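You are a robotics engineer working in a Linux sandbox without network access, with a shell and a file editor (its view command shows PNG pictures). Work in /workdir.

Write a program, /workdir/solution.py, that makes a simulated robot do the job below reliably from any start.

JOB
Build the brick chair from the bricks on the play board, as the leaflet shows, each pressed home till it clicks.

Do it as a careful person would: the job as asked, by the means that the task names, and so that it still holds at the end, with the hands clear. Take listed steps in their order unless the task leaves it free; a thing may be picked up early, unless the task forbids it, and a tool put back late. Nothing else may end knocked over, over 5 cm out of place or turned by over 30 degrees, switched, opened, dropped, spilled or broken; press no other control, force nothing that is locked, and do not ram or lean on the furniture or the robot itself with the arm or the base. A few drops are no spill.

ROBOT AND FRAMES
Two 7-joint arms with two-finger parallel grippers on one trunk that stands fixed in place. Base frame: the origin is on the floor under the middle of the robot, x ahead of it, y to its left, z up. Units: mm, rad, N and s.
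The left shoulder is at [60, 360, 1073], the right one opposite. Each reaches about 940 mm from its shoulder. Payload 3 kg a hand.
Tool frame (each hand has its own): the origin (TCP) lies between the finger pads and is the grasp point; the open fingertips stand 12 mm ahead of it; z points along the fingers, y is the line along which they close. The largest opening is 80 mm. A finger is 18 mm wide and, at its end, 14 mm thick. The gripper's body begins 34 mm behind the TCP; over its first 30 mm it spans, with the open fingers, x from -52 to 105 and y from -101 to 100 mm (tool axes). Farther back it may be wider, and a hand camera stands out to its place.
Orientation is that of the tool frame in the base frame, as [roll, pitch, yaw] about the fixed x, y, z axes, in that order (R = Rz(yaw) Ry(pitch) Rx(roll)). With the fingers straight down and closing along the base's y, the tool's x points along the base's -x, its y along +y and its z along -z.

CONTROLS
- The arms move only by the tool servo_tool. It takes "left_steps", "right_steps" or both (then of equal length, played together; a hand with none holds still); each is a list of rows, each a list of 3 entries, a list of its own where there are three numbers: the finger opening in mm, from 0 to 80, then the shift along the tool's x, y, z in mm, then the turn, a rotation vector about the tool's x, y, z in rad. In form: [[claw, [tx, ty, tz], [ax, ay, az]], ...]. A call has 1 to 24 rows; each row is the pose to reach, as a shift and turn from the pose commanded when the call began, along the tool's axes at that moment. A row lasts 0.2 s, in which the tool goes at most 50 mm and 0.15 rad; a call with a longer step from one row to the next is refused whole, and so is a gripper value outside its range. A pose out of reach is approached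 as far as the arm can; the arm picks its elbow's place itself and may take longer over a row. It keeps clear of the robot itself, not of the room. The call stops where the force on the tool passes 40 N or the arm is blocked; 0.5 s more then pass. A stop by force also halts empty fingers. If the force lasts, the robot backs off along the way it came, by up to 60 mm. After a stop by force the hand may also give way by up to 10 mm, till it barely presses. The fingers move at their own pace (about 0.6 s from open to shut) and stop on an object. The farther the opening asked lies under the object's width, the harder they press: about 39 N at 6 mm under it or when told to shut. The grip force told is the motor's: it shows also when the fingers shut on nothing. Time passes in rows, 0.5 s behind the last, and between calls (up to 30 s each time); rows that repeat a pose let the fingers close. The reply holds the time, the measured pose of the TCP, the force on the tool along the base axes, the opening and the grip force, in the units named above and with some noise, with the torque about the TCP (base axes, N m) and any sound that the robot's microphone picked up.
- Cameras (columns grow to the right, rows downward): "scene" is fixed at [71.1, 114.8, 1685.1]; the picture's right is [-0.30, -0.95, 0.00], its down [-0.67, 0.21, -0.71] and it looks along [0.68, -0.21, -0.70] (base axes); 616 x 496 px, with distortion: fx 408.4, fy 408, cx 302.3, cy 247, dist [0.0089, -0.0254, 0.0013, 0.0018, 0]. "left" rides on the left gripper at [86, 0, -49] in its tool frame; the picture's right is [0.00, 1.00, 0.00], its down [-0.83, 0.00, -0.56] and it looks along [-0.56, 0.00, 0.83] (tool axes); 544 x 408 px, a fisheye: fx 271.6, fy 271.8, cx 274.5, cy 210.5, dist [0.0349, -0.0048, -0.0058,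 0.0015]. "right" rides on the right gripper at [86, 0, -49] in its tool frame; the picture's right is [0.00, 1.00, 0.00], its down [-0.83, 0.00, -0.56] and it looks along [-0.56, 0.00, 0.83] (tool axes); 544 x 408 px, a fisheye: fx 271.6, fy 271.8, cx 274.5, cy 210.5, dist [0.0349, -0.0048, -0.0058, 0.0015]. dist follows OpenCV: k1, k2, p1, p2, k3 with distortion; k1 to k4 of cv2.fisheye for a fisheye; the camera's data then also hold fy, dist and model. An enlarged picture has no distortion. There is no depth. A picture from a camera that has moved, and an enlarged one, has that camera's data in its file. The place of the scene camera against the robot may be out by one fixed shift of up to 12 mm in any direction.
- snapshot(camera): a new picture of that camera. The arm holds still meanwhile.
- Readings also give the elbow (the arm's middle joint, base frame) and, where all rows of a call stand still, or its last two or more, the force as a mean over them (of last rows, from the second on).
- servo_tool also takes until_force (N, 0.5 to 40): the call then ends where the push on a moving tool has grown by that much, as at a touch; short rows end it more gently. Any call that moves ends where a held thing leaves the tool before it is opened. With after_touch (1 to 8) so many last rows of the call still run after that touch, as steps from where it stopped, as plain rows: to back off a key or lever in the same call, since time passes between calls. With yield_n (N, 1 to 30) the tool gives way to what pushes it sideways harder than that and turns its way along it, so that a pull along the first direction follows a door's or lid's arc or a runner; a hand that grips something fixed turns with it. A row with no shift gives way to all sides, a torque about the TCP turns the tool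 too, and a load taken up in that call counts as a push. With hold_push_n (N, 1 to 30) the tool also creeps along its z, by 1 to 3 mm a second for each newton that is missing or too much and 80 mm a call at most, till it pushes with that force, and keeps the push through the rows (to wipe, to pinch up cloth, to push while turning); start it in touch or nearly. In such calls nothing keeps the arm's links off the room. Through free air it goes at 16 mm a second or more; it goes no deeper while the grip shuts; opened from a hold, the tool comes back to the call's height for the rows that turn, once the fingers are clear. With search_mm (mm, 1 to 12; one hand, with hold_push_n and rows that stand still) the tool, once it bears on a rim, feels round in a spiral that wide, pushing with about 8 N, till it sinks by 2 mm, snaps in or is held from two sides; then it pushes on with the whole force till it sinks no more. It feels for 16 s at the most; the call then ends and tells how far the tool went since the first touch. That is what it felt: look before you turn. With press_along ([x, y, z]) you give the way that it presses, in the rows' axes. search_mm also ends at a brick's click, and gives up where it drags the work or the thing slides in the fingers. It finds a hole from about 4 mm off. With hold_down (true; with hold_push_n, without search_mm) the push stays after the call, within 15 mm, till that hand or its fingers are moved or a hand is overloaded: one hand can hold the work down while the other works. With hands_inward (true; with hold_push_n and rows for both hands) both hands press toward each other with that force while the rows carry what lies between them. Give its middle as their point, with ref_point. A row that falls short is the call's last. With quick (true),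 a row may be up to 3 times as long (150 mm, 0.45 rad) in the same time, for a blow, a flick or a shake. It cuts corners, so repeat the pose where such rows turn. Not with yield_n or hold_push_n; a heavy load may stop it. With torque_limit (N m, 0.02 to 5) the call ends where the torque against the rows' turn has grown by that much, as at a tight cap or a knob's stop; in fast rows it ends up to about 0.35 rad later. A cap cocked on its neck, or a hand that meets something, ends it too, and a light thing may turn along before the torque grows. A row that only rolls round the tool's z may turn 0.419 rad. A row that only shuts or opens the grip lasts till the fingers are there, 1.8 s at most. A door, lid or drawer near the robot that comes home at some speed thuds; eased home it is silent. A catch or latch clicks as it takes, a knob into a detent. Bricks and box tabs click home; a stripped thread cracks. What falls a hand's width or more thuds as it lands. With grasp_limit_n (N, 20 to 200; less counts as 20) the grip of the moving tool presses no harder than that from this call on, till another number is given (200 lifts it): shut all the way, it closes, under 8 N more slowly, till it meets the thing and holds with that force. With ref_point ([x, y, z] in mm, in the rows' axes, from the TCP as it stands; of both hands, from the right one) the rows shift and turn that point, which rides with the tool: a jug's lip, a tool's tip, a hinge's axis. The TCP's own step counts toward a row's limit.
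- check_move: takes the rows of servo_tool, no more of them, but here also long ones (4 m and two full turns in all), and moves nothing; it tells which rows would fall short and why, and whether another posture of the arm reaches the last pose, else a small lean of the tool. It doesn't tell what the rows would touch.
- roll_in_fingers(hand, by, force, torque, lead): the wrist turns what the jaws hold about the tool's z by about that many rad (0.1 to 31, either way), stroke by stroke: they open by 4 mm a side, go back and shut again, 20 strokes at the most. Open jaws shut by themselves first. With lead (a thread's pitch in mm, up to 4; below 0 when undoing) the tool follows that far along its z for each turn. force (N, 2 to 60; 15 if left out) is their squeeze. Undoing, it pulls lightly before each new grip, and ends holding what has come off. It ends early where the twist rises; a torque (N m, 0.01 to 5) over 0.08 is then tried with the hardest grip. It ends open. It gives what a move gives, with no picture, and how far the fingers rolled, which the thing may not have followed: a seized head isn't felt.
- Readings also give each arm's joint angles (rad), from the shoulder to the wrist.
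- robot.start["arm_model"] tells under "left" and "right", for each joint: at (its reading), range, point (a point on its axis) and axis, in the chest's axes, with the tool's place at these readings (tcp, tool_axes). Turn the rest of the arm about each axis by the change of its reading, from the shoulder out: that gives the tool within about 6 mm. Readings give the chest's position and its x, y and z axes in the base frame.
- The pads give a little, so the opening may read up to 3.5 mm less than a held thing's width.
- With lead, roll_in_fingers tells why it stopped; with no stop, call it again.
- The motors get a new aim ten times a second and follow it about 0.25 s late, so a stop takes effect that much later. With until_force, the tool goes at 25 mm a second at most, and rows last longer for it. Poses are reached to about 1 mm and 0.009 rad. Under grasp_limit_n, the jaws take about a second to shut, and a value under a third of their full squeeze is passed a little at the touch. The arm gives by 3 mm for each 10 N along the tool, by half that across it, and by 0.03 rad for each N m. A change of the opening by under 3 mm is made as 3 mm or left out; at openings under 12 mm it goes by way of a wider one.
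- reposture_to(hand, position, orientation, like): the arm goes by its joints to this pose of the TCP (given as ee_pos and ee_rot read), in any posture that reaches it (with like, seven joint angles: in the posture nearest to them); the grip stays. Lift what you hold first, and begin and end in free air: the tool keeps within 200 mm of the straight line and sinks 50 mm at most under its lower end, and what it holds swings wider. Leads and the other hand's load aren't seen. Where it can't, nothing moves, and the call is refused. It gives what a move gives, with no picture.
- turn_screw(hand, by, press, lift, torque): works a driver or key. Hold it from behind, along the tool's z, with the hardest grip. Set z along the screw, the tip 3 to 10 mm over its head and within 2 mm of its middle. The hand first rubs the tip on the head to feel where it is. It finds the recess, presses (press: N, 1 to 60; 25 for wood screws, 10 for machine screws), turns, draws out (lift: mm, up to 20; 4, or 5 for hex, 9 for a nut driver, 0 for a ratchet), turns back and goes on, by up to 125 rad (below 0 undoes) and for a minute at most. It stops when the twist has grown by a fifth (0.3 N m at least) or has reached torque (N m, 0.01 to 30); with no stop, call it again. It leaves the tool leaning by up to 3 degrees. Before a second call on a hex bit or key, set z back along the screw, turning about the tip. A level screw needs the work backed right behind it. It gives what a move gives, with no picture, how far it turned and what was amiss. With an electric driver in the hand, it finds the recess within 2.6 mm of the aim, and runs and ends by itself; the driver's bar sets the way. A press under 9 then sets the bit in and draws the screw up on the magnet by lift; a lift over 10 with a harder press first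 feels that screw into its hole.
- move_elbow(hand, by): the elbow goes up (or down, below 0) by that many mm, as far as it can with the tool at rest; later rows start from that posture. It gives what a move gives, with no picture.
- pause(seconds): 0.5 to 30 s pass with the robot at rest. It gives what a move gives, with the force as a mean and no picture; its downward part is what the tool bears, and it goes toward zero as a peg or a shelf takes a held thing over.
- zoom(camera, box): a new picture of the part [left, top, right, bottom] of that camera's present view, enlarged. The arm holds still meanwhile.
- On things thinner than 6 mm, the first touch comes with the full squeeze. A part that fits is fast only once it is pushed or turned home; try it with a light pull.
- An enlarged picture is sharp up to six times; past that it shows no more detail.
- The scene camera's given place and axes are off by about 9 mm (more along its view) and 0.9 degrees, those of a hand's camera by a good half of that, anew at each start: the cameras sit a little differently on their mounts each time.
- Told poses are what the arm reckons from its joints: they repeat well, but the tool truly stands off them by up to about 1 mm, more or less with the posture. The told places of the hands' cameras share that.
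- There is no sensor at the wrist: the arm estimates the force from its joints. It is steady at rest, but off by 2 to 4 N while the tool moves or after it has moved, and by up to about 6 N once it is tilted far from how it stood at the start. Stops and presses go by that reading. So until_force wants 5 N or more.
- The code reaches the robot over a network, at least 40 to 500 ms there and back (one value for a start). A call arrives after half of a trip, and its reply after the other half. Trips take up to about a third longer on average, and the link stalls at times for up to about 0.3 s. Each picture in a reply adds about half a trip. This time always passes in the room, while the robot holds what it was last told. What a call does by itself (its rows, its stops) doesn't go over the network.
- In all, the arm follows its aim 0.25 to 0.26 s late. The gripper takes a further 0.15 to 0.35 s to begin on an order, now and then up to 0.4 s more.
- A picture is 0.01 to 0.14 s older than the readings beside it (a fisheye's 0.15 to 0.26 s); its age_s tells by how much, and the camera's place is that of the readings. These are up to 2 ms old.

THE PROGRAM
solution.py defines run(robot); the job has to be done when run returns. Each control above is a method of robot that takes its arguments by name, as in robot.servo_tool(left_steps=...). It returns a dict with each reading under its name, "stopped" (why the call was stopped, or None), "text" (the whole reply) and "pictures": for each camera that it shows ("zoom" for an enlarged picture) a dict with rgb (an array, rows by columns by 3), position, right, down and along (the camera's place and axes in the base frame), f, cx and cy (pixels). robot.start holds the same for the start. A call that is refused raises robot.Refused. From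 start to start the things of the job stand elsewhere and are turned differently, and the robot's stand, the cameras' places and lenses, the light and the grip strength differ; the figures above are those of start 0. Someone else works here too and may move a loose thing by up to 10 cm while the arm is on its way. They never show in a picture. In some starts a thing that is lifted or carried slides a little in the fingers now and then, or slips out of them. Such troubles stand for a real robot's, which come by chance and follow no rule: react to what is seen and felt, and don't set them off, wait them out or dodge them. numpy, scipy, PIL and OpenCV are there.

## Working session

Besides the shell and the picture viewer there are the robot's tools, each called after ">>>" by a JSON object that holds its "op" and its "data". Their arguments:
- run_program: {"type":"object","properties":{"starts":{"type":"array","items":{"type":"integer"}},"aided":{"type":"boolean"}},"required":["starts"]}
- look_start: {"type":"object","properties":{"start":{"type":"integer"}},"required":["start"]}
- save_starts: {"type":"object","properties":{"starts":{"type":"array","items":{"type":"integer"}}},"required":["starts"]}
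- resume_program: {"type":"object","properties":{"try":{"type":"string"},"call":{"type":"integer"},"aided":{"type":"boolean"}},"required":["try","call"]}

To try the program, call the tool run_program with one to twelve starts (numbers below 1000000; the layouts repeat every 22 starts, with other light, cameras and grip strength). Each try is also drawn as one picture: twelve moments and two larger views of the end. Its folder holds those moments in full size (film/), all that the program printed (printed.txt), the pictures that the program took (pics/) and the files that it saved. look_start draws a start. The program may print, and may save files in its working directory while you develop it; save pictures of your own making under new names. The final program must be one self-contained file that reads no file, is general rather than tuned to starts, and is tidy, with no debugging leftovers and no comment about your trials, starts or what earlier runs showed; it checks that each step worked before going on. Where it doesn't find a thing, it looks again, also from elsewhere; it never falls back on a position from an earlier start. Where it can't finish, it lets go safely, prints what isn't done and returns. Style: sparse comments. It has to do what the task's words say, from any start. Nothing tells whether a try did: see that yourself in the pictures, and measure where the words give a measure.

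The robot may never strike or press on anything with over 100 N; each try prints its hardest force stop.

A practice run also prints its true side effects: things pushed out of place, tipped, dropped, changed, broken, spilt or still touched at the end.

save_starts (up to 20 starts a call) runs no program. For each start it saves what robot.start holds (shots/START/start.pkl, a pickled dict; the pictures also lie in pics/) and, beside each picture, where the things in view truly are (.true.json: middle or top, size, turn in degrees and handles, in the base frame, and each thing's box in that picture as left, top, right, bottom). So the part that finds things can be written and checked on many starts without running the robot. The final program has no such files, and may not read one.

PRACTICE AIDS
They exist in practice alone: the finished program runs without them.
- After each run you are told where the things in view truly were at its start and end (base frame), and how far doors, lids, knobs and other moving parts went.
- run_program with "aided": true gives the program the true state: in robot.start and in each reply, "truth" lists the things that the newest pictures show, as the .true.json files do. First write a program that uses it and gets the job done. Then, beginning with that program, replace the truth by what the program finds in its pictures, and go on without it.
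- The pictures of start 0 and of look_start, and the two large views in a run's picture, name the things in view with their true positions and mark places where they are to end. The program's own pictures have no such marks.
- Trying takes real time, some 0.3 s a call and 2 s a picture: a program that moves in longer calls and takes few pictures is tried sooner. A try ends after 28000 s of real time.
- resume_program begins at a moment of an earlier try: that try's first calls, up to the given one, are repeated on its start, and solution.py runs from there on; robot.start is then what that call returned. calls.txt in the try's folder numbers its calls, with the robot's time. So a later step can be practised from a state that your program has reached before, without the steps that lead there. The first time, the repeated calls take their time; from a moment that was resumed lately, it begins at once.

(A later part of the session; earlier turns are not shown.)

```bash
cd /workdir; grep -v '^  #' $(ls -d runs/* | tail -1)/log.txt
```

```text
cal True [ 83.22   1.06 -48.47]
base [579.27 -25.61 790.17] y43.6 t[0.23 0.24] 0.8461669943943791
touch z 11.834704390903653
  press 11.73470439090363 [-0.7 -1.4  4.6]
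  press 11.73470439090363 [-1.6 -1.9  6.7]
  press 11.73470439090363 [-2.5 -2.4  9.2]
leg [475.2  -13.86 790.17] y-149.7 t[0.04 0.05] 0.8854477468599126
held [  0.82  -0.07 -16.46] y-179.9 t[-0.11  0.19] 0.7999622552446354
base [579.32 -25.31 790.77] y43.6 t[0.16 0.38] 0.8183023709508447
OFF (3, 0, 0) [ 2.78 -0.05  6.75] y0.1 t[0.21 0.06]
   z [2.9  0.09 4.15] y0.1 t[0.21 0.06] [ 0.8 -0.4  0. ] []
   z [2.58 0.08 3.95] y0.1 t[0.32 0.06] [ 0.4 -0.7  3.5] []
   z [ 1.93 -0.    4.16] y0.0 t[0.38 0.06] [ 0.1 -1.2  6. ] []
   z [1.69 0.1  4.16] y0.0 t[ 0.49 -0.07] [ 1.  -1.2 10.8] []
   z [1.62 0.01 4.16] y0.1 t[ 0.49 -0.01] [ 0.1 -2.2 13.1] []
   z [1.37 0.07 4.07] y0.1 t[ 0.61 -0.01] [-1.3 -3.1 16.9] []
   z [ 1.02 -0.01  3.87] y0.1 t[ 0.61 -0.01] [-2.4 -3.9 20.4] []
   z [ 0.73 -0.01  3.87] y0.1 t[ 0.61 -0.01] [-3.1 -3.2 23.8] []
held [  0.84  -0.08 -16.47] y-180.0 t[-0.14  0.21] 0.7952806615780689
base [580.37 -24.55 790.57] y43.5 t[0.14 0.36] 0.8169034153253043
OFF (2.2, 0, 0) [2.17 0.17 6.73] y0.1 t[-0.03 -0.25]
   z [2.23 0.09 4.83] y0.1 t[-0.03 -0.25] [-0.2 -1.8  0.6] []
   z [1.84 0.12 4.33] y0.1 t[ 0.08 -0.13] [-1.1 -2.2  3.5] []
   z [1.13 0.31 4.04] y0.2 t[ 0.31 -0.13] [-1.7 -3.1  7.6] []
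   z [1.08 0.31 4.04] y0.1 t[ 0.49 -0.13] [-1.1 -3.  10.7] []
   z [0.92 0.29 4.04] y0.2 t[ 0.54 -0.08] [-2.5 -4.2 14.7] []
   z [0.78 0.29 3.94] y0.2 t[ 0.54 -0.08] [-3.9 -5.2 18.6] []
   z [ 0.08 -0.01  3.95] y0.2 t[ 0.54 -0.08] [-4.9 -6.2 22.3] []
   z [-0.49 -0.01  3.95] y0.2 t[ 0.54 -0.13] [-3.  -4.8 24.9] []
held [  0.84  -0.08 -16.45] y-180.0 t[-0.19  0.2 ] 0.7892129399291851
base [580.99 -23.79 790.61] y43.5 t[0.15 0.38] 0.8174313984038104
OFF (1.6, 0, 0) [ 1.93 -0.02  6.52] y-0.0 t[-0.25 -0.24]
   z [2.16 0.26 4.62] y-0.0 t[-0.13 -0.24] [-0.7  0.6  2. ] []
   z [1.77 0.32 4.12] y-0.0 t[-0.02 -0.24] [-1.3 -0.2  5. ] []
   z [0.71 0.12 4.23] y-0.0 t[ 0.27 -0.12] [-0.1  0.1  8.7] []
   z [0.6  0.05 4.14] y0.1 t[ 0.38 -0.12] [-2.  -1.5 12.8] []
   z [0.45 0.05 4.14] y0.1 t[ 0.44 -0.12] [-3.5 -2.5 16.7] []
   z [-0.09  0.07  4.04] y0.1 t[0.56 0.  ] [-4.2 -3.3 20.2] []
   z [-0.47  0.13  4.15] y0.1 t[0.67 0.  ] [-5.1 -3.  23.8] []
   z [-0.69  0.23  4.15] y0.1 t[ 0.67 -0.12] [-4.1 -3.6 27.1] []
held [  0.87  -0.07 -16.47] y-179.9 t[-0.17  0.16] 0.7936853744966232
base [581.55 -22.72 790.69] y43.3 t[0.15 0.33] 0.816263789447842
OFF (1, 0, 0) [0.5  0.45 6.39] y0.1 t[-0.01  0.19]
   z [0.56 0.52 4.19] y0.1 t[-0.01  0.19] [-0.9  0.4  1.3] []
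   z [0.17 0.61 4.1 ] y0.1 t[0.11 0.08] [-1.1 -0.1  4.4] []
   z [-0.18  0.46  4.  ] y0.1 t[0.33 0.08] [-1.4 -1.9  8.3] []
   z [-0.23  0.46  4.  ] y0.1 t[0.51 0.08] [-1.9 -1.3 11.7] []
   z [-0.23  0.6   3.6 ] y0.1 t[0.51 0.08] [-3.4 -2.4 15.4] []
   z [-0.59  0.66  3.61] y0.1 t[0.51 0.08] [-4.3 -3.3 19.3] []
   z [-1.37  0.29  4.01] y0.1 t[0.56 0.08] [-5.2 -3.7 22.9] []
   z [-1.51  0.3   4.01] y0.1 t[0.56 0.02] [-4.4 -3.3 25.8] []
held [  0.86  -0.06 -16.46] y-180.0 t[-0.18  0.15] 0.799173244760517
base [582.14 -22.07 790.7 ] y43.2 t[0.14 0.36] 0.8149718299869974
OFF (0, 0, 0) [-0.13 -0.13  6.42] y0.1 t[0.02 0.22]
   z [-0.07 -0.06  4.62] y0.1 t[0.02 0.22] [ 0.6 -1.4  1.8] []
   z [-0.36 -0.08  3.12] y0.1 t[0.02 0.22] [ 1.1 -1.1  3.3] []
   z [-0.36 -0.08  3.12] y0.1 t[0.02 0.22] [-0.1 -2.1  6.7] []
   z [-0.65 -0.09  2.93] y0.1 t[0.02 0.22] [-0.8 -2.8 10. ] []
   z [-0.61 -0.16  2.33] y0.1 t[0.13 0.22] [-1.6 -1.9 13.3] []
   z [-0.87 -0.1  -0.17] y0.1 t[0.25 0.22] [-0.1 -2.2 12.4] ['click']
base after [581.63 -22.51 790.56] y43.3 t[0.14 0.31] 0.8470208593531123
placed [ 0.38  0.08 -0.07] y0.1 t[-0.15 -0.21] 0.877068243970678
leg [502.59  28.34 791.38] y-135.2 t[4.82 4.95] 0.02363953871766358
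held [ -5.11   0.39 -16.44] y172.0 t[-1.11  8.05] 0.27800422706319927
base [581.63 -22.6  790.67] y43.3 t[0.35 0.14] 0.780864350057977
OFF (0, 3, 0) [-0.13  2.87  6.72] y0.2 t[ 0.07 -0.03]
   z [0.14 2.74 5.12] y0.2 t[ 0.07 -0.03] [ 0.7 -0.4  1.9] []
   z [0.12 3.03 2.82] y0.2 t[ 0.07 -0.03] [-0.1 -0.3  1.3] []
   z [0.04 2.96 0.82] y0.2 t[ 0.07 -0.03] [-0.2  1.   2.3] []
   z [-0.11  2.99  0.82] y0.2 t[ 0.09 -0.14] [-1.8  0.4  5.5] []
   z [-0.12  2.99  0.71] y0.2 t[ 0.14 -0.13] [-2.2  1.4  8.9] []
   z [-0.2   3.09  0.71] y0.2 t[ 0.16 -0.25] [-3.7  0.6 12.8] []
   z [-0.38  3.1   0.59] y0.1 t[ 0.29 -0.34] [-3.3  0.1 16.2] []
   z [-0.38  3.12  0.59] y0.1 t[ 0.3 -0.4] [-5.  -0.9 20.2] []
held [ -6.07   3.61 -14.15] y179.2 t[-4.45  0.44] 0.3224955368828798
base [581.68 -22.64 790.35] y43.2 t[0.32 0.28] 0.8009232174066802
OFF (0, 2.2, 0) [0.41 2.53 6.37] y0.2 t[0.06 0.26]
   z [0.32 2.6  4.37] y0.2 t[0.06 0.26] [ 0.4 -2.   2.6] []
   z [0.37 2.84 2.76] y0.2 t[0.07 0.14] [-0.3 -1.4  2.5] []
   z [0.23 2.84 2.76] y0.2 t[0.07 0.14] [-1.4 -2.1  5.6] []
   z [-0.3   2.89  2.75] y0.2 t[0.18 0.15] [-2.1 -2.6  9.7] []
   z [-0.46  2.79  2.83] y-0.2 t[ 0.19 -0.25] [-2.2 -2.7 14.7] []
   z [-0.49  2.79  2.81] y-0.2 t[ 0.3  -0.25] [-3.1 -3.4 16.6] []
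   z [-0.56  2.86  2.81] y-0.2 t[ 0.3  -0.25] [-4.6 -4.4 20.5] []
   z [-1.43  2.97  2.61] y-0.2 t[ 0.36 -0.25] [-5.5 -4.7 24.4] []
held [  0.36   4.1  -17.86] y-177.0 t[-6.2  -4.17] 0.27366682501205675
base [582.34 -21.81 790.53] y42.9 t[0.38 0.18] 0.8305109559070024
OFF (0, 1.6, 0) [0.32 2.22 6.07] y0.0 t[-0.07  0.11]
   z [0.08 2.43 3.57] y0.0 t[-0.07  0.11] [-0.2 -1.2  1.4] []
   z [0.09 2.   2.57] y0.0 t[-0.07  0.11] [ 1.  -1.4  0.9] []
   z [-0.07  2.15  0.27] y0.0 t[-0.07  0.11] [ 1.3 -1.6  0.9] []
   z [-0.33  2.21 -0.23] y0.1 t[0.04 0.1 ] [ 0.6 -2.2  3.2] []
   z [-0.72  2.41 -0.23] y0.1 t[0.15 0.09] [ 0.3 -2.9  6.1] []
   z [-0.99  2.32 -0.33] y0.1 t[0.33 0.14] [-0.1 -3.5 11.2] []
   z [-0.99  2.3  -0.33] y0.1 t[0.33 0.2 ] [-1.  -4.1 13.5] []
   z [-1.38  2.35 -0.43] y0.1 t[0.45 0.25] [-2.4 -4.8 17. ] []
held [  4.41  -5.27 -16.87] y177.1 t[-13.68   3.6 ] 0.27892951640245167
base [582.49 -21.28 790.32] y42.8 t[0.37 0.08] 0.8284686340151945
OFF (0, 1, 0) [0.14 1.19 6.42] y0.0 t[-0.07 -0.11]
   z [-0.17  1.5   4.13] y0.1 t[-0.07 -0.22] [ 1.1 -1.4  1.1] []
   z [-0.18  1.51  3.13] y0.1 t[-0.07 -0.22] [ 0.7 -1.2  1.1] []
   z [-0.05  1.52  0.83] y0.1 t[-0.07 -0.22] [-0.7 -1.3  1.8] []
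   z [-0.36  1.54  0.74] y-0.0 t[ 0.06 -0.32] [-1.6 -2.   5.4] []
   z [-0.73  1.49  0.85] y-0.0 t[ 0.12 -0.43] [-1.  -2.7  9.1] []
   z [-1.07  1.53  0.77] y-0.1 t[ 0.3  -0.59] [-2.6 -3.3 13.2] []
   z [-1.73  1.72  0.77] y-0.1 t[ 0.36 -0.58] [-3.5 -2.7 16.6] []
   z [-1.88  1.74  0.78] y-0.0 t[ 0.37 -0.69] [-4.7 -3.7 18.7] []
held [  7.8   -2.46 -19.23] y174.3 t[-13.68   7.31] 0.4445606329388086
base [583.35 -20.21 789.69] y42.6 t[0.35 0.16] 0.8286669289572767
OFF (0, 0, 0) [ 0.91 -0.63  5.57] y0.2 t[-0.09  0.26]
   z [ 0.89 -0.49  3.77] y0.2 t[-0.09  0.26] [ 0.7 -0.4  1.4] []
   z [ 0.95 -0.41  1.67] y0.2 t[-0.09  0.26] [ 0.4 -0.1  1.1] []
   z [ 0.87 -0.48  0.57] y0.2 t[-0.09  0.26] [ 0.  -0.7  1.5] []
   z [ 0.71 -0.3  -0.53] y0.2 t[-0.08  0.15] [-0.5 -0.9  4.4] []
   z [ 0.31 -0.23 -0.62] y0.1 t[0.04 0.11] [-1.6 -1.4  7.7] []
   z [-0.55 -0.08 -0.62] y0.1 t[ 0.06 -0.  ] [-2.4 -1.9 12.1] []
   z [-0.61 -0.05 -0.61] y0.2 t[ 0.24 -0.09] [-2.6 -1.9 15.6] []
   z [-1.55  0.43 -0.91] y-0.4 t[ 0.04 -0.28] [-4.6 -2.1 18.5] []
base after [584.5  -20.23 789.92] y42.2 t[0.25 0.17] 0.8479431179084658
placed [-2.39  0.21 -6.85] y0.2 t[-6.27 -0.23] 0.34056210204044346
leg [564.79 164.02 790.08] y73.5 t[ 0.08 -0.39] 0.8796256912631293
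held [  2.59  87.93 -97.48] y60.5 t[-11.64  -5.72] 0.1395924418880013
base [583.33 -19.65 789.7 ] y42.2 t[0.06 0.35] 0.8081294599644596
OFF (0, 0, 10) [-0.19  0.06  6.07] y9.6 t[ 0.13 -0.2 ]
   z [-0.18 -0.09  4.68] y9.6 t[ 0.13 -0.2 ] [ 1.5 -1.5 -0.6] []
   z [-0.23 -0.31  2.38] y9.6 t[ 0.13 -0.2 ] [ 1.4 -1.9  0.2] []
   z [-0.29 -0.4   0.38] y9.6 t[ 0.13 -0.2 ] [ 0.7 -1.7 -0.1] []
   z [-0.23 -0.05 -1.63] y9.6 t[ 0.13 -0.2 ] [ 1.3 -1.6 -0.4] []
   z [-0.34 -0.49 -3.62] y9.6 t[ 0.13 -0.2 ] [ 0.6 -1.5  0.2] []
   z [-0.22 -0.07 -4.83] y9.6 t[ 0.13 -0.2 ] [ 0.4 -1.1  0.1] []
   z [-0.35 -0.08 -6.53] y9.6 t[ 0.13 -0.2 ] [ 0.2 -0.9 -0.4] []
   z [-0.12 -0.29 -8.62] y9.6 t[ 0.13 -0.2 ] [ 0.  -1.  -0.5] []
held [  7.02  86.85 -92.8 ] y58.5 t[-13.73  -4.06] 0.13648760841427682
base [583.12 -20.05 789.12] y42.1 t[0.05 0.21] 0.8121663481742549
OFF (0, 0, 7) [ 0.7  -0.94  6.65] y6.8 t[0.07 0.26]
   z [ 0.24 -0.22  4.66] y6.6 t[0.1  0.22] [ 0.7 -0.9  1. ] []
   z [ 0.34 -0.72  2.26] y6.6 t[0.1  0.22] [ 1.1 -0.8  1.4] []
   z [ 0.16 -0.55  0.18] y6.8 t[0.14 0.17] [0.7 0.  0.9] []
   z [ 0.28 -0.57 -2.06] y6.8 t[0.07 0.26] [ 0.8 -0.9  1.3] []
   z [ 0.35 -0.64 -3.16] y6.8 t[0.07 0.26] [ 0.7 -1.   1.1] []
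   z [ 0.44 -0.85 -4.95] y6.8 t[0.07 0.26] [-0.1 -0.1  2.5] []
   z [ 0.36 -0.65 -7.06] y6.8 t[0.07 0.26] [ 0.  -0.3  2.7] []
   z [ 0.23 -0.8  -8.96] y6.8 t[0.07 0.26] [ 0.6 -0.6  2.4] []
held [ 12.61  84.5  -88.93] y57.1 t[-16.17  -3.72] 0.1334052704792572
base [582.99 -19.85 789.19] y42.1 t[0.02 0.25] 0.8056149708660776
OFF (0, 0, 4) [0.03 1.18 6.74] y4.0 t[-0.22 -0.21]
   z [-0.23  0.87  4.44] y4.0 t[-0.22 -0.21] [-0.9 -1.   2. ] []
   z [-0.3   0.79  2.44] y4.0 t[-0.22 -0.21] [-0.2 -0.3  1.5] []
   z [-0.15  0.79  0.64] y4.0 t[-0.22 -0.21] [ 0.2 -0.8  2. ] []
   z [-0.21  0.71 -1.36] y4.0 t[-0.22 -0.21] [ 0.3 -0.5  1.5] []
   z [-0.27  0.63 -3.56] y4.0 t[-0.22 -0.21] [-0.1 -0.3  1. ] []
   z [-0.14  0.92 -5.46] y4.0 t[-0.22 -0.21] [-0.2 -0.5  0.8] []
   z [-0.04  0.56 -7.46] y4.0 t[-0.22 -0.21] [-0.4 -0.9  1.1] []
   z [-0.12  0.76 -9.46] y4.0 t[-0.22 -0.21] [ 0.2 -1.3  1.9] []
held [ 17.45  81.77 -84.77] y56.2 t[-18.42  -2.9 ] 0.14164043610888705
base [583.2 -19.5 789.1] y42.1 t[-0.01  0.23] 0.8108154877964658
OFF (0, 0, 2) [ 0.79 -0.17  6.54] y2.2 t[-0.25  0.26]
   z [0.64 0.1  4.24] y2.2 t[-0.25  0.26] [-0.1 -2.1  1.1] []
   z [ 0.17 -0.29  2.74] y2.2 t[-0.25  0.26] [ 0.  -1.8  1.2] []
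   z [ 0.32 -0.28  0.74] y2.2 t[-0.25  0.26] [ 0.1 -2.   1.1] []
   z [ 0.19 -0.44 -1.56] y2.2 t[-0.25  0.26] [-0.2 -2.   1.2] []
   z [ 0.26 -0.23 -3.56] y2.2 t[-0.25  0.26] [ 0.1 -1.9  2.1] []
   z [ 0.27 -0.37 -5.26] y2.2 t[-0.25  0.26] [-0.2 -2.2  2.9] []
   z [ 0.14 -0.39 -7.56] y2.2 t[-0.25  0.26] [-0.2 -1.7  1.7] []
   z [ 0.28 -0.24 -9.46] y2.2 t[-0.25  0.26] [-0.3 -1.3  2.1] []
held [ 21.98  78.89 -80.33] y56.0 t[-19.62  -3.34] 0.13530837952804925
base [583.43 -19.51 789.21] y42.1 t[-0.03  0.23] 0.8106883452274953
OFF (0, 0, 0) [ 0.9  -0.03  6.69] y-0.2 t[ 0.14 -0.3 ]
   z [ 1.28 -0.23  4.29] y-0.2 t[ 0.14 -0.3 ] [ 0.6 -2.   2. ] []
   z [ 1.07 -0.17  2.39] y-0.2 t[ 0.14 -0.3 ] [ 0.2 -2.3  2.5] []
   z [ 1.01 -0.39  0.29] y-0.2 t[ 0.14 -0.3 ] [ 0.3 -1.8  2.9] []
   z [ 1.01 -0.26 -1.71] y-0.2 t[ 0.14 -0.3 ] [ 0.  -1.6  2.9] []
   z [ 0.87 -0.13 -3.71] y-0.2 t[ 0.14 -0.3 ] [ 0.3 -1.5  3.3] []
   z [ 0.95 -0.2  -5.61] y-0.2 t[ 0.14 -0.3 ] [ 0.1 -2.4  2.5] []
   z [ 0.89 -0.28 -7.71] y-0.2 t[ 0.14 -0.3 ] [-0.6 -1.5  3.3] []
   z [ 0.96 -0.07 -9.81] y-0.2 t[ 0.14 -0.3 ] [ 0.3 -1.5  2.7] []
base after [583.02 -19.94 788.88] y42.1 t[-0.04  0.18] 0.8133178807307216
placed [ -0.41  -0.05 -18.66] y0.1 t[0.96 0.06] 0.6750299297615032
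leg [ 775.69 -155.04  790.65] y16.2 t[0.24 0.12] 0.8925619832458108
held [  0.57   0.02 -16.5 ] y0.2 t[-0.07 -0.19] 0.8017834351946618
base [584.36 -19.96 789.61] y42.2 t[0.42 0.14] 0.7582481002213542
OFF (0, 0, 0) [-0.09 -0.39  6.85] y-0.2 t[-0.19  0.37]
   z [-0.15 -0.33  4.95] y-0.2 t[-0.19  0.37] [ 1.6 -1.4  3. ] []
   z [ 0.09 -0.39  3.65] y-0.2 t[-0.24  0.37] [ 0.9 -0.8  4.7] []
   z [ 0.22 -0.39  3.35] y-0.2 t[-0.19  0.37] [-0.6 -1.7  9.6] []
   z [ 0.1  -0.01  2.85] y-0.3 t[-0.3   0.48] [ 0.  -2.6 12.9] []
   z [ 0.19 -0.19  0.85] y-0.3 t[-0.3   0.37] [ 0.4 -2.4  9.9] []
   z [ 0.26 -0.12  0.35] y-0.3 t[-0.3   0.37] [-0.9 -3.4 13.1] ['click']
base after [584.16 -20.21 789.62] y42.1 t[0.21 0.21] 0.7881074987535752
placed [0.1  0.06 0.26] y-0.0 t[-0.2  -0.07] 0.9014707810950455
```

```bash
cd /workdir; L=$(ls -d runs/* | tail -1)/log.txt; grep -B6 '^OFF' $L | grep '#' | grep 'rows 2' | cut -c1-130 | head -24; grep -A5 '^leg \[564' $L | cut -c1-330
```

```text
  #27 r servo t33.4 [589.5  28.7 820. ] F[0.4 0.1 0.7] g30.9 rows 2 err [-0.28 -0.02 -0.25] 8    
  #28 r servo t34.5 [589.4  28.7 820. ] F[ 0.2 -0.5 -0.2] g30.9 rows 2 err [-0.2   0.05 -0.25] 4    
  #43 r servo t49.8 [591.   29.7 819.7] F[ 0.1 -1.7  0.5] g30.9 rows 2 err [ 0.06 -0.08 -0.13] 9    
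  #44 r servo t50.9 [591.1  29.8 819.8] F[ 0.4 -1.7  0.3] g30.9 rows 2 err [-0.08 -0.08 -0.23] 5    
  #59 r servo t66.3 [592.2  31.3 819.8] F[-0.4  0.4  1.7] g30.9 rows 2 err [-0.27  0.19 -0.23] 5    
  #60 r servo t67.3 [591.9  30.9 819.6] F[-0.3  0.4  2. ] g30.9 rows 2 err [ 0.22  0.11 -0.02] 6    
  #75 r servo t82.7 [593.2  32.  820. ] F[ 0.8 -1.3 -0.2] g30.9 rows 2 err [ 0.32 -0.23 -0.29] 8    
  #76 r servo t83.8 [594.1  32.4 819.9] F[ 0.5 -2.4  1.9] g30.9 rows 2 err [-0.61 -0.56 -0.2 ] 2    
  #77 r servo t84.9 [592.7  32.6 819.6] F[ 0.7 -0.7  1.4] g30.9 rows 2 err [0.27 0.54 0.11] 4    
  #78 r servo t86.0 [594.   32.4 819.6] F[ 0.3 -0.3  1.1] g30.9 rows 2 err [-0.54 -0.49  0.1 ] 4    
  #87 r servo t95.7 [593.6  32.5 828.5] F[-0.4 -0.9  0.6] g30.9 rows 2 err [ 2.07  0.14 13.7 ] 10    
  #88 r servo t96.8 [593.8  32.9 848.2] F[ 0.1 -2.3  1.8] g30.9 rows 2 err [0.26 0.01 0.01] 9    
  #117 r servo t131.9 [646.4 -12.3 819.1] F[-0.1 -1.4  1.3] g0.0 rows 2 err [-0.31 -0.07  0.16] 3    
  #118 r servo t133.0 [646.3 -12.3 819.1] F[ 0.3 -1.4  1.6] g0.0 rows 2 err [-0.24  0.01  0.17] 6    
  #119 r servo t134.1 [646.2 -12.3 819.5] F[ 0.9 -1.5  0.6] g0.0 rows 2 err [-0.17  0.14 -0.21] 3    
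  #134 r servo t149.5 [648.2 -12.6 816.4] F[0.5 0.2 1.8] g0.0 rows 2 err [ 0.01 -0.43  0.04] 11    
  #135 r servo t150.6 [647.9 -11.7 816.4] F[ 0.5 -0.8  0.9] g0.0 rows 2 err [-0.4   0.42  0.01] 8    
  #136 r servo t151.6 [648.  -11.7 816.5] F[ 0.6 -1.5  1. ] g0.0 rows 2 err [-0.46  0.36 -0.1 ] 6    
  #137 r servo t152.7 [647.9 -12.8 816.3] F[ 0.4 -1.6  0.8] g0.0 rows 2 err [ 0.35 -0.37  0.17] 6    
  #152 r servo t168.1 [643.9 -14.7 821. ] F[ 0.4 -0.5  2.3] g0.0 rows 2 err [-0.31 -0.2   0.02] 3    
  #153 r servo t169.2 [643.9 -14.7 821.1] F[ 0.3 -0.6  2.4] g0.0 rows 2 err [-0.3  -0.21 -0.08] 3    
  #154 r servo t170.3 [642.9 -14.9 821.7] F[ 0.4 -1.3  2.3] g0.0 rows 2 err [ 0.66  0.24 -0.61] 11    
  #155 r servo t171.3 [643.8 -15.4 820.6] F[-0.6 -1.1  2.1] g0.0 rows 2 err [ 0.16 -0.64  0.51] 2    
  #164 r servo t181.0 [643.7 -15.1 829.3] F[-0.2 -1.4  0.6] g0.0 rows 2 err [0.32 1.03 9.85] 10    
leg [564.79 164.02 790.08] y73.5 t[ 0.08 -0.39] 0.8796256912631293
  #204 r servo t222.4 [596.7  81.5 891.9] F[ 0.2 -0.7  1. ] g45.9 rows 8 err [-54.07 -70.03 -85.82] 530     right hand out of reach, approached as far as the arm can: row 1 (row 1: the arm would meet the other arm; short by 17.0 mm and 0.07 rad)
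  #205 r servo t223.2 [596.7  81.6 891.9] F[ 0.1 -0.8  0.8] g45.9 rows 7 err [-54.04 -69.93 -85.82] 530     right hand out of reach, approached as far as the arm can: row 1 (row 1: the arm would meet the other arm; short by 21.0 mm and 0.087 rad)
  #206 r servo t224.1 [596.6  81.6 891.9] F[ 0.3 -0.9  0.7] g45.9 rows 7 err [-53.94 -69.96 -85.82] 530     right hand out of reach, approached as far as the arm can: row 1 (row 1: the arm would meet the other arm; short by 21.0 mm and 0.087 rad)
  #207 r servo t225.0 [596.7  81.6 891.9] F[ 0.2 -0.8  0.9] g45.9 rows 7 err [-54.04 -69.93 -85.82] 530     right hand out of reach, approached as far as the arm can: row 1 (row 1: the arm would meet the other arm; short by 21.0 mm and 0.087 rad)
  #208 r servo t226.8 [596.6  81.6 891.9] F[ 0.2 -0.9  0.9] g0.0 rows 1 err [0.1  0.02 0.01] 0    
```

```bash
cd /workdir; ls -la . dev runs; cat dev/p1_geom.py
```

```text
.:
total 60
drwxr-xr-x  8 agent agent  4096 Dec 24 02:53 .
drwxr-xr-x 22 root  root   4096 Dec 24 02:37 ..
drwxr-xr-x  2 agent agent  4096 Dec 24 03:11 dev
drwxr-xr-x  2 agent agent  4096 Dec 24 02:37 pics
drwxr-xr-x 10 agent agent  4096 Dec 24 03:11 runs
drwxr-xr-x 42 agent agent  4096 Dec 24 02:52 shots
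-rw-r--r--  1 agent agent 25886 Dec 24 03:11 solution.py
drwxr-xr-x  3 agent agent  4096 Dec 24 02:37 start0
drwxr-xr-x  2 agent agent  4096 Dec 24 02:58 v

dev:
total 72
drwxr-xr-x 2 agent agent  4096 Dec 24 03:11 .
drwxr-xr-x 8 agent agent  4096 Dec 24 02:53 ..
-rw-r--r-- 1 agent agent  1885 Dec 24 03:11 dbg.py
-rw-r--r-- 1 agent agent  3115 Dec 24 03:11 e2.py
-rw-r--r-- 1 agent agent  2185 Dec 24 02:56 lib0.py
-rw-r--r-- 1 agent agent   889 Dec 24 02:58 m.py
-rw-r--r-- 1 agent agent  3847 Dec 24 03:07 p1_geom.py
-rw-r--r-- 1 agent agent 11890 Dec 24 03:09 p2_vision.py
-rw-r--r-- 1 agent agent  5149 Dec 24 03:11 p3_arm.py
-rw-r--r-- 1 agent agent   660 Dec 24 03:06 t1.py
-rw-r--r-- 1 agent agent  1552 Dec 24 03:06 t2.py
-rw-r--r-- 1 agent agent  2114 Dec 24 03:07 t3.py
-rw-r--r-- 1 agent agent  3623 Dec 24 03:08 t4.py
-rw-r--r-- 1 agent agent   917 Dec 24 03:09 t5.py
-rw-r--r-- 1 agent agent  1416 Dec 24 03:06 v.py

runs:
total 40
drwxr-xr-x 10 agent agent 4096 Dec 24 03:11 .
drwxr-xr-x  8 agent agent 4096 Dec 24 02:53 ..
drwxr-xr-x  4 agent agent 4096 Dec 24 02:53 003_start12
drwxr-xr-x  4 agent agent 4096 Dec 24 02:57 004_start4
drwxr-xr-x  4 agent agent 4096 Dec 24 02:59 005_start4
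drwxr-xr-x  4 agent agent 4096 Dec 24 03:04 006_start13
drwxr-xr-x  4 agent agent 4096 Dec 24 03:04 006_start15
drwxr-xr-x  4 agent agent 4096 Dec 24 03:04 006_start19
drwxr-xr-x  4 agent agent 4096 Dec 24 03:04 006_start7
drwxr-xr-x  4 agent agent 4096 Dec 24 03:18 007_start4
"""Builds the brick chair of the leaflet, guided by the two hand cameras."""
import itertools
from collections import namedtuple

import cv2
import numpy as np
from scipy import ndimage
from scipy.spatial.transform import Rotation

PITCH, BRICK, PLATE, PLAY = 16.0, 19.2, 6.4, 0.22
STUD_R, HOLE_R, STUD_H = 4.65, 2.93, 4.4
UP = np.array([0.0, 0.0, 1.0])

Kind = namedtuple("Kind", "name colour nx ny height")
BASE = Kind("green base plate", "green", 8, 6, PLATE)
LEG = Kind("brown 2x2 brick", "brown", 2, 2, BRICK)
BEAM = Kind("yellow 2x8 brick", "yellow", 8, 2, BRICK)
SLAT = Kind("red 2x6 plate", "red", 6, 2, PLATE)
POST = Kind("yellow 2x2 brick", "yellow", 2, 2, BRICK)
RAIL = Kind("orange 2x6 plate", "orange", 6, 2, PLATE)
CREST = Kind("orange 2x6 brick", "orange", 6, 2, BRICK)
KINDS = (BASE, LEG, BEAM, SLAT, POST, RAIL, CREST)


# ---------------------------------------------------------------- geometry

def pose(position=(0, 0, 0), turn=(0, 0, 0)):
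    T = np.eye(4)
    T[:3, :3] = Rotation.from_rotvec(turn).as_matrix()
    T[:3, 3] = position
    return T


def flat(position, yaw):
    return pose(position, (0, 0, yaw))


def inv(T):
    out = np.eye(4)
    out[:3, :3] = T[:3, :3].T
    out[:3, 3] = -T[:3, :3].T @ T[:3, 3]
    return out


def apply(T, points):
    return np.asarray(points, float) @ T[:3, :3].T + T[:3, 3]


def turn_of(T):
    return Rotation.from_matrix(T[:3, :3]).as_rotvec()


def yaw_of(T):
    return np.arctan2(T[1, 0], T[0, 0])


def tilt_of(T):
    return np.arccos(np.clip(T[2, 2], -1, 1))


def shifted(T, by):
    return pose(by) @ T


def norm(v):
    return np.linalg.norm(v, axis=-1)


def unit(v):
    return v / np.maximum(norm(v), 1e-9)[..., None]


def wrap(angle, period=2 * np.pi):
    return (angle + period / 2) % period - period / 2


def half_size(kind):
    return np.array([kind.nx * PITCH / 2 - PLAY, kind.ny * PITCH / 2 - PLAY, kind.height / 2])


def middle(kind, T):
    return apply(T, (0, 0, kind.height / 2))


def studs(kind):
    return np.array([((i - (kind.nx - 1) / 2) * PITCH, (j - (kind.ny - 1) / 2) * PITCH)
                     for i in range(kind.nx) for j in range(kind.ny)])


def bounds(kind, with_studs=True):
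    x, y, _ = half_size(kind)
    return np.array([[-x, -y, 0], [x, y, kind.height + STUD_H * with_studs]])


def corners(box):
    return np.array(list(itertools.product(*np.transpose(box))))


def segment(a, b, step):
    a, b = np.array(a, float), np.array(b, float)
    n = max(2, int(round(norm(b - a) / step)))
    return a + np.outer((np.arange(n) + 0.5) / n, b - a), np.tile(unit(b - a), (n, 1))


def circle(centre, radius, n):
    a = (np.arange(n) + 0.5) * 2 * np.pi / n
    c, s = np.cos(a), np.sin(a)
    return centre + radius * np.c_[c, s, 0 * a], np.c_[-s, c, 0 * a]


def crosses_box(points, eye, box):
    ray = eye - points
    ray[np.abs(ray) < 1e-9] = 1e-9
    a, b = (box[0] - points) / ray, (box[1] - points) / ray
    enter, leave = np.minimum(a, b).max(1), np.maximum(a, b).min(1)
    return (leave > np.maximum(enter, 0)) & (enter < 1)


def crosses_piece(points, eye, kind, margin):
    """Whether the sight lines from points to eye (all in the piece's frame) pass through the piece."""
    hit = crosses_box(points, eye, bounds(kind, False) + [[-margin], [margin]])
    ray = eye - points
    rise = np.where(np.abs(ray[:, 2]) < 1e-6, 1e-6, ray[:, 2])
    ends = (np.array([[kind.height], [kind.height + STUD_H + margin]]) - points[:, 2]) / rise
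    t0, t1 = np.clip(np.sort(ends, axis=0), 0, 1)
    k = np.flatnonzero((t1 > t0) & ~hit)
    to_stud, across = studs(kind) - points[k, None, :2], ray[k, None, :2]
    t = (to_stud * across).sum(-1) / np.maximum((across ** 2).sum(-1), 1e-9)
    t = np.clip(t, t0[k, None], t1[k, None])
    hit[k] = norm(to_stud - t[..., None] * across).min(1) < STUD_R + margin
    return hit
```

```bash
cd /workdir; cat dev/p2_vision.py
```

```text
# ---------------------------------------------------------------- pictures

def camera_pose(picture):
    T = np.eye(4)
    axes = np.array([picture["right"], picture["down"], picture["along"]], float).T
    T[:3, :3] = Rotation.from_matrix(axes).as_matrix()
    T[:3, 3] = picture["position"]
    return T


class View:
    """A picture with its lens and the pose of its camera."""

    def __init__(self, picture, camera, tool=None, gap=80.0, gains=1.0):
        self.rgb = np.asarray(picture["rgb"], np.float32) * np.float32(gains)
        self.focal = np.array([picture["f"], picture.get("fy", picture["f"])], float)
        self.centre = np.array([picture["cx"], picture["cy"]], float)
        self.dist = picture["dist"] if picture.get("model") == "fisheye" else None
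        self.size = np.array(self.rgb.shape[1::-1])
        self.camera, self.tool, self.gap = camera, tool, gap
        self._edges = {}

    @property
    def eye(self):
        return self.camera[:3, 3]

    def project(self, points):
        p = apply(inv(self.camera), points)
        if self.dist is None:
            return p[..., :2] / np.maximum(p[..., 2:], 1e-3) * self.focal + self.centre
        r = np.maximum(norm(p[..., :2]), 1e-9)
        angle = np.minimum(np.arctan2(r, p[..., 2]), 1.7)
        bent = angle * np.polyval([*self.dist[::-1], 1], angle ** 2)
        return p[..., :2] * (bent / r)[..., None] * self.focal + self.centre

    def rays(self, pixels):
        q = (np.asarray(pixels, float) - self.centre) / self.focal
        if self.dist is None:
            return unit(np.concatenate([q, np.ones_like(q[..., :1])], -1)) @ self.camera[:3, :3].T
        angle = bent = norm(q)
        for _ in range(6):
            angle = bent / np.polyval([*self.dist[::-1], 1], angle ** 2)
        ray = np.concatenate([unit(q) * np.sin(angle)[..., None], np.cos(angle)[..., None]], -1)
        return ray @ self.camera[:3, :3].T

    def at_height(self, pixels, z):
        ray = self.rays(pixels)
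        return self.eye + ray * ((z - self.eye[2]) / np.minimum(ray[..., 2], -1e-3))[..., None]

    def inside(self, pixels, border=3):
        ok = np.all((pixels > border) & (pixels < self.size - 1 - border), axis=-1)
        if self.dist is not None:
            ok &= norm((pixels - self.centre) / self.focal) < 1.03
        return ok

    def scale(self, point):
        """Pixels to the millimetre at a point."""
        a, b = self.project([point, point + self.camera[:3, 0]])
        return norm(b - a)

    def edges(self, blur):
        """Colour gradients as doubled-angle vectors, so that an edge's sign plays no part."""
        if blur not in self._edges:
            image = cv2.GaussianBlur(np.sqrt(self.rgb + 8), (0, 0), blur)
            gx, gy = (cv2.Sobel(image, -1, *d, ksize=3, scale=blur / 8) for d in ((1, 0), (0, 1)))
            self._edges[blur] = np.dstack([(gx * gx - gy * gy).sum(2), 2 * (gx * gy).sum(2)])
        return self._edges[blur]

    def clear(self, points, pieces=()):
        """Which points are in the picture and hidden neither by the hand nor by the given pieces."""
        seen = self.inside(self.project(points))
        if self.tool is not None:
            back = inv(self.tool)
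            for box in finger_shadows(self.gap):
                seen &= ~crosses_box(apply(back, points), apply(back, self.eye), box)
        for kind, T in pieces:
            back = inv(T)
            seen &= ~crosses_piece(apply(back, points), apply(back, self.eye), kind, 0.8)
        return seen


def sample(image, pixels):
    pixels = np.asarray(pixels, np.float32)
    grid = pixels.reshape(-1, 1, 2) if pixels.ndim < 3 else pixels
    values = cv2.remap(image, grid, None, cv2.INTER_LINEAR, borderMode=cv2.BORDER_REPLICATE)
    return values.reshape(pixels.shape[:-1] + image.shape[2:])


def finger_shadows(gap):
    boxes = [np.array([[-34, -104, -110], [34, 104, -35.0]])]
    for (y0, y1, z0, z1) in ((0.8, 16, -9, 13), (6, 23, -20, -8), (12, 29, -50, -19)):
        box = np.array([[-11.5, gap / 2 + y0, z0], [11.5, gap / 2 + y1, z1]])
        boxes += [box, np.sort(box * [1, -1, 1], axis=0)]
    return boxes


# ---------------------------------------------------------------- fitting edge models

def piece_edges(kind, step=1.6, around=16):
    c = corners(bounds(kind, False))
    parts = [segment(a, b, step) for a, b in itertools.combinations(c, 2) if np.sum(a != b) == 1]
    for x, y in studs(kind):
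        top = np.array([x, y, kind.height + STUD_H])
        parts += [circle(top, HOLE_R, around), circle(top, STUD_R, around),
                  circle(top - STUD_H * UP, STUD_R, around)]
    return tuple(np.vstack(p) for p in zip(*parts))


def visible_edges(view, kind, T, others=(), **density):
    points, tangents = piece_edges(kind, **density)
    seen = ~crosses_piece(points, apply(inv(T), view.eye), kind, -0.05)
    seen &= view.clear(apply(T, points), others)
    return points[seen], tangents[seen]


def normals_in(view, points, tangents):
    pixels = view.project(points)
    along = unit(view.project(points + 0.1 * tangents) - pixels)
    return pixels, np.stack([-along[..., 1], along[..., 0]], -1)


def doubled(normals):
    x, y = normals[..., 0], normals[..., 1]
    return np.stack([x * x - y * y, 2 * x * y], -1)


def edge_candidates(view, pixels, normals, reach):
    """Offsets and strengths of the picture's edges along each normal."""
    offsets = np.arange(-np.ceil(reach) - 1, np.ceil(reach) + 2)
    field = sample(view.edges(1.0), pixels[:, None] + offsets[:, None] * normals[:, None])
    g = np.sqrt(np.maximum((field * doubled(normals)[:, None]).sum(-1), 0))
    a, b, c = g[:, :-2], g[:, 1:-1], g[:, 2:]
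    peak = (b >= a) & (b > c)
    place = offsets[1:-1] + np.where(peak, 0.5 * (a - c) / np.minimum(a - 2 * b + c, -1e-6), 0)
    return place, peak * b * b / (b * b + 0.02)


def fit_edges(models, T, reach, prior=None):
    """Moves pose T till its edges lie on the pictures' edges.

    models(T) yields (view, points, tangents) in T's frame; reach is the doubt in mm;
    prior is (pose, six deviations along its axes). Returns the pose and a score from 0 to 1.
    """
    score, floor = 0.0, 0.22
    for width in (reach, max(reach / 2.5, floor), floor):
        jac, place, strength, scale = [], [], [], []
        for view, points, tangents in models(T):
            if len(points) < 10:
                continue
            px = view.scale(apply(T, points.mean(0)))
            pixels, normals = normals_in(view, apply(T, points), tangents @ T[:3, :3].T)
            nudges = [pose(d[:3], d[3:]) for d in np.eye(6) * 1e-4]
            jac.append(np.stack([((view.project(apply(T @ d, points)) - pixels) * normals).sum(1)
                                 for d in nudges], 1) / 1e-4 / px)
            where, how = edge_candidates(view, pixels, normals, 2.5 * width * px + 1)
            best = np.argsort(-how * np.exp(-(where / (3 * width * px + 2)) ** 2), axis=1)[:, :4]
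            place.append(np.take_along_axis(where, best, 1) / px)
            strength.append(np.take_along_axis(how, best, 1))
            scale.append(np.full(len(points), px))
        if not jac:
            return T, 0.0
        jac, place, strength, scale = (np.concatenate(v) for v in (jac, place, strength, scale))
        step = np.zeros(6)
        for spread in np.geomspace(width, max(width / 2.5, floor), 10):
            sigma = np.maximum(spread, 0.6 / scale)
            match = strength * np.exp(-0.5 * ((place - (jac @ step)[:, None]) / sigma[:, None]) ** 2)
            total = match.sum(1) + 1e-9
            weight = total / (total + 0.3) / sigma ** 2 / 20
            H = jac.T @ (jac * weight[:, None]) + np.diag([1e-3] * 3 + [1.0] * 3)
            g = jac.T @ (weight * (match * place).sum(1) / total)
            if prior is not None:
                off, firmness = inv(T) @ prior[0], np.asarray(prior[1], float) ** -2
                H, g = H + np.diag(firmness), g + firmness * np.r_[off[:3, 3], turn_of(off)]
            step = np.linalg.solve(H, g)
        T, score = T @ pose(step[:3], step[3:]), match.max(1).mean()
    return T, score


def fit_piece(views, kind, T, reach=1.2, prior=None, others=()):
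    return fit_edges(lambda P: [(v, *visible_edges(v, kind, P, others)) for v in views], T, reach, prior)


def match_poses(view, models, window, keep=5):
    """Slides each (pose, points, tangents) over the picture by up to window mm; returns the best poses."""
    anchor = apply(models[0][0], models[0][1].mean(0))
    px = view.scale(anchor)
    shrink = min(1.0, 1.3 / px)
    field = view.edges(round(max(1.0, 0.3 * px), 1))
    field = cv2.resize(field / (norm(field)[..., None] + 0.03), None, fx=shrink, fy=shrink, interpolation=cv2.INTER_AREA)
    field = cv2.GaussianBlur(field, (0, 0), 0.8)
    w = int(np.ceil(window * px * shrink))
    padded = np.pad(field[..., 0] - 1j * field[..., 1], w + 1).astype(np.complex64)
    windows = np.lib.stride_tricks.sliding_window_view(padded, (2 * w + 1, 2 * w + 1))
    found = []
    for T, points, tangents in models:
        pixels, normals = normals_in(view, apply(T, points), tangents @ T[:3, :3].T)
        x, y = np.clip(np.rint((pixels + 0.5) * shrink + 0.5).astype(int), 0, np.array(windows.shape[1::-1]) - 1).T
        wanted = (doubled(normals) @ [1, 1j]).astype(np.complex64)
        score = (wanted @ windows[y, x].reshape(len(x), -1)).real.reshape(2 * w + 1, -1) / len(x)
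        for _ in range(2):
            row, col = np.unravel_index(score.argmax(), score.shape)
            found.append((score[row, col], T, apply(T, points.mean(0)), np.array([col - w, row - w]) / shrink))
            score[max(row - 8, 0):row + 9, max(col - 8, 0):col + 9] = -1
    best = []
    for _, T, centre, slide in sorted(found, key=lambda f: -f[0])[:60]:
        ray = view.rays(view.project(centre) + slide)
        T = shifted(T, view.eye + ray * norm(centre - view.eye) - centre)
        if all(norm(T[:3, 3] - P[:3, 3]) > 3 or norm(turn_of(inv(P) @ T)) > 0.2 for P in best):
            best.append(T)
            if len(best) == keep:
                break
    return best


# ---------------------------------------------------------------- camera calibration on the fingers

# Straight edges of one shut finger, and the front edge of the gripper's body, in the tool frame.
FINGER_EDGES = np.array([
    [8.3, 11.9, 7.90, 8.3, 3.4, 7.90], [8.9, 8.15, 7.5, 8.9, 8.1, -6.5], [8.8, 12.9, 7.1, 8.8, 13.0, -6.5],
    [8.1, 6.72, -8.2, -8.8, 6.78, -8.15], [-8.8, 6.2, -7.48, -8.8, 3.3, -7.48],
    [8.85, 14.33, -8.2, 10.35, 22.88, -23.38], [9.05, 6.57, -8.06, 10.25, 15.46, -23.38],
    [-8.4, 6.55, -7.8, -9.3, 12.62, -18.4], [10.4, 23.45, -24.3, 10.4, 23.48, -32.2],
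    [10.5, 15.9, -25.2, 10.5, 15.9, -32.1], [10.55, 14.4, -24.72, 10.55, 11.4, -24.72]]).reshape(-1, 2, 3)
BODY_EDGE = ((14.6, -30, -35.98), (14.6, 30, -35.98))


def hand_edges(gap):
    points, tangents = (np.vstack(p) for p in zip(*(segment(a, b, 0.7) for a, b in FINGER_EDGES)))
    points = points + [0, gap / 2, 0]
    body = segment(*BODY_EDGE, 1.0)
    return np.vstack([points, points * [1, -1, 1], body[0]]), np.vstack([tangents, tangents * [1, -1, 1], body[1]])


def fit_mount(views):
    """From views set at the told mount (tool frame): the true mount and the fit's score."""
    def models(T):
        for view in views:
            points, tangents = hand_edges(view.gap)
            seen = view.inside(view.project(apply(T, points)))
            yield view, points[seen], tangents[seen]

    first, told = views[0], views[0].camera
    tries = [(pose(first.eye * s), *hand_edges(first.gap)) for s in np.arange(-0.18, 0.19, 0.015)]
    fits = [fit_edges(models, T, 2.0, (np.eye(4), [8] * 3 + [0.008] * 3)) for T in match_poses(first, tries, 16)]
    T, score = fit_edges(models, max(fits, key=lambda f: f[1])[0], 0.8)
    return inv(T) @ told, score
```

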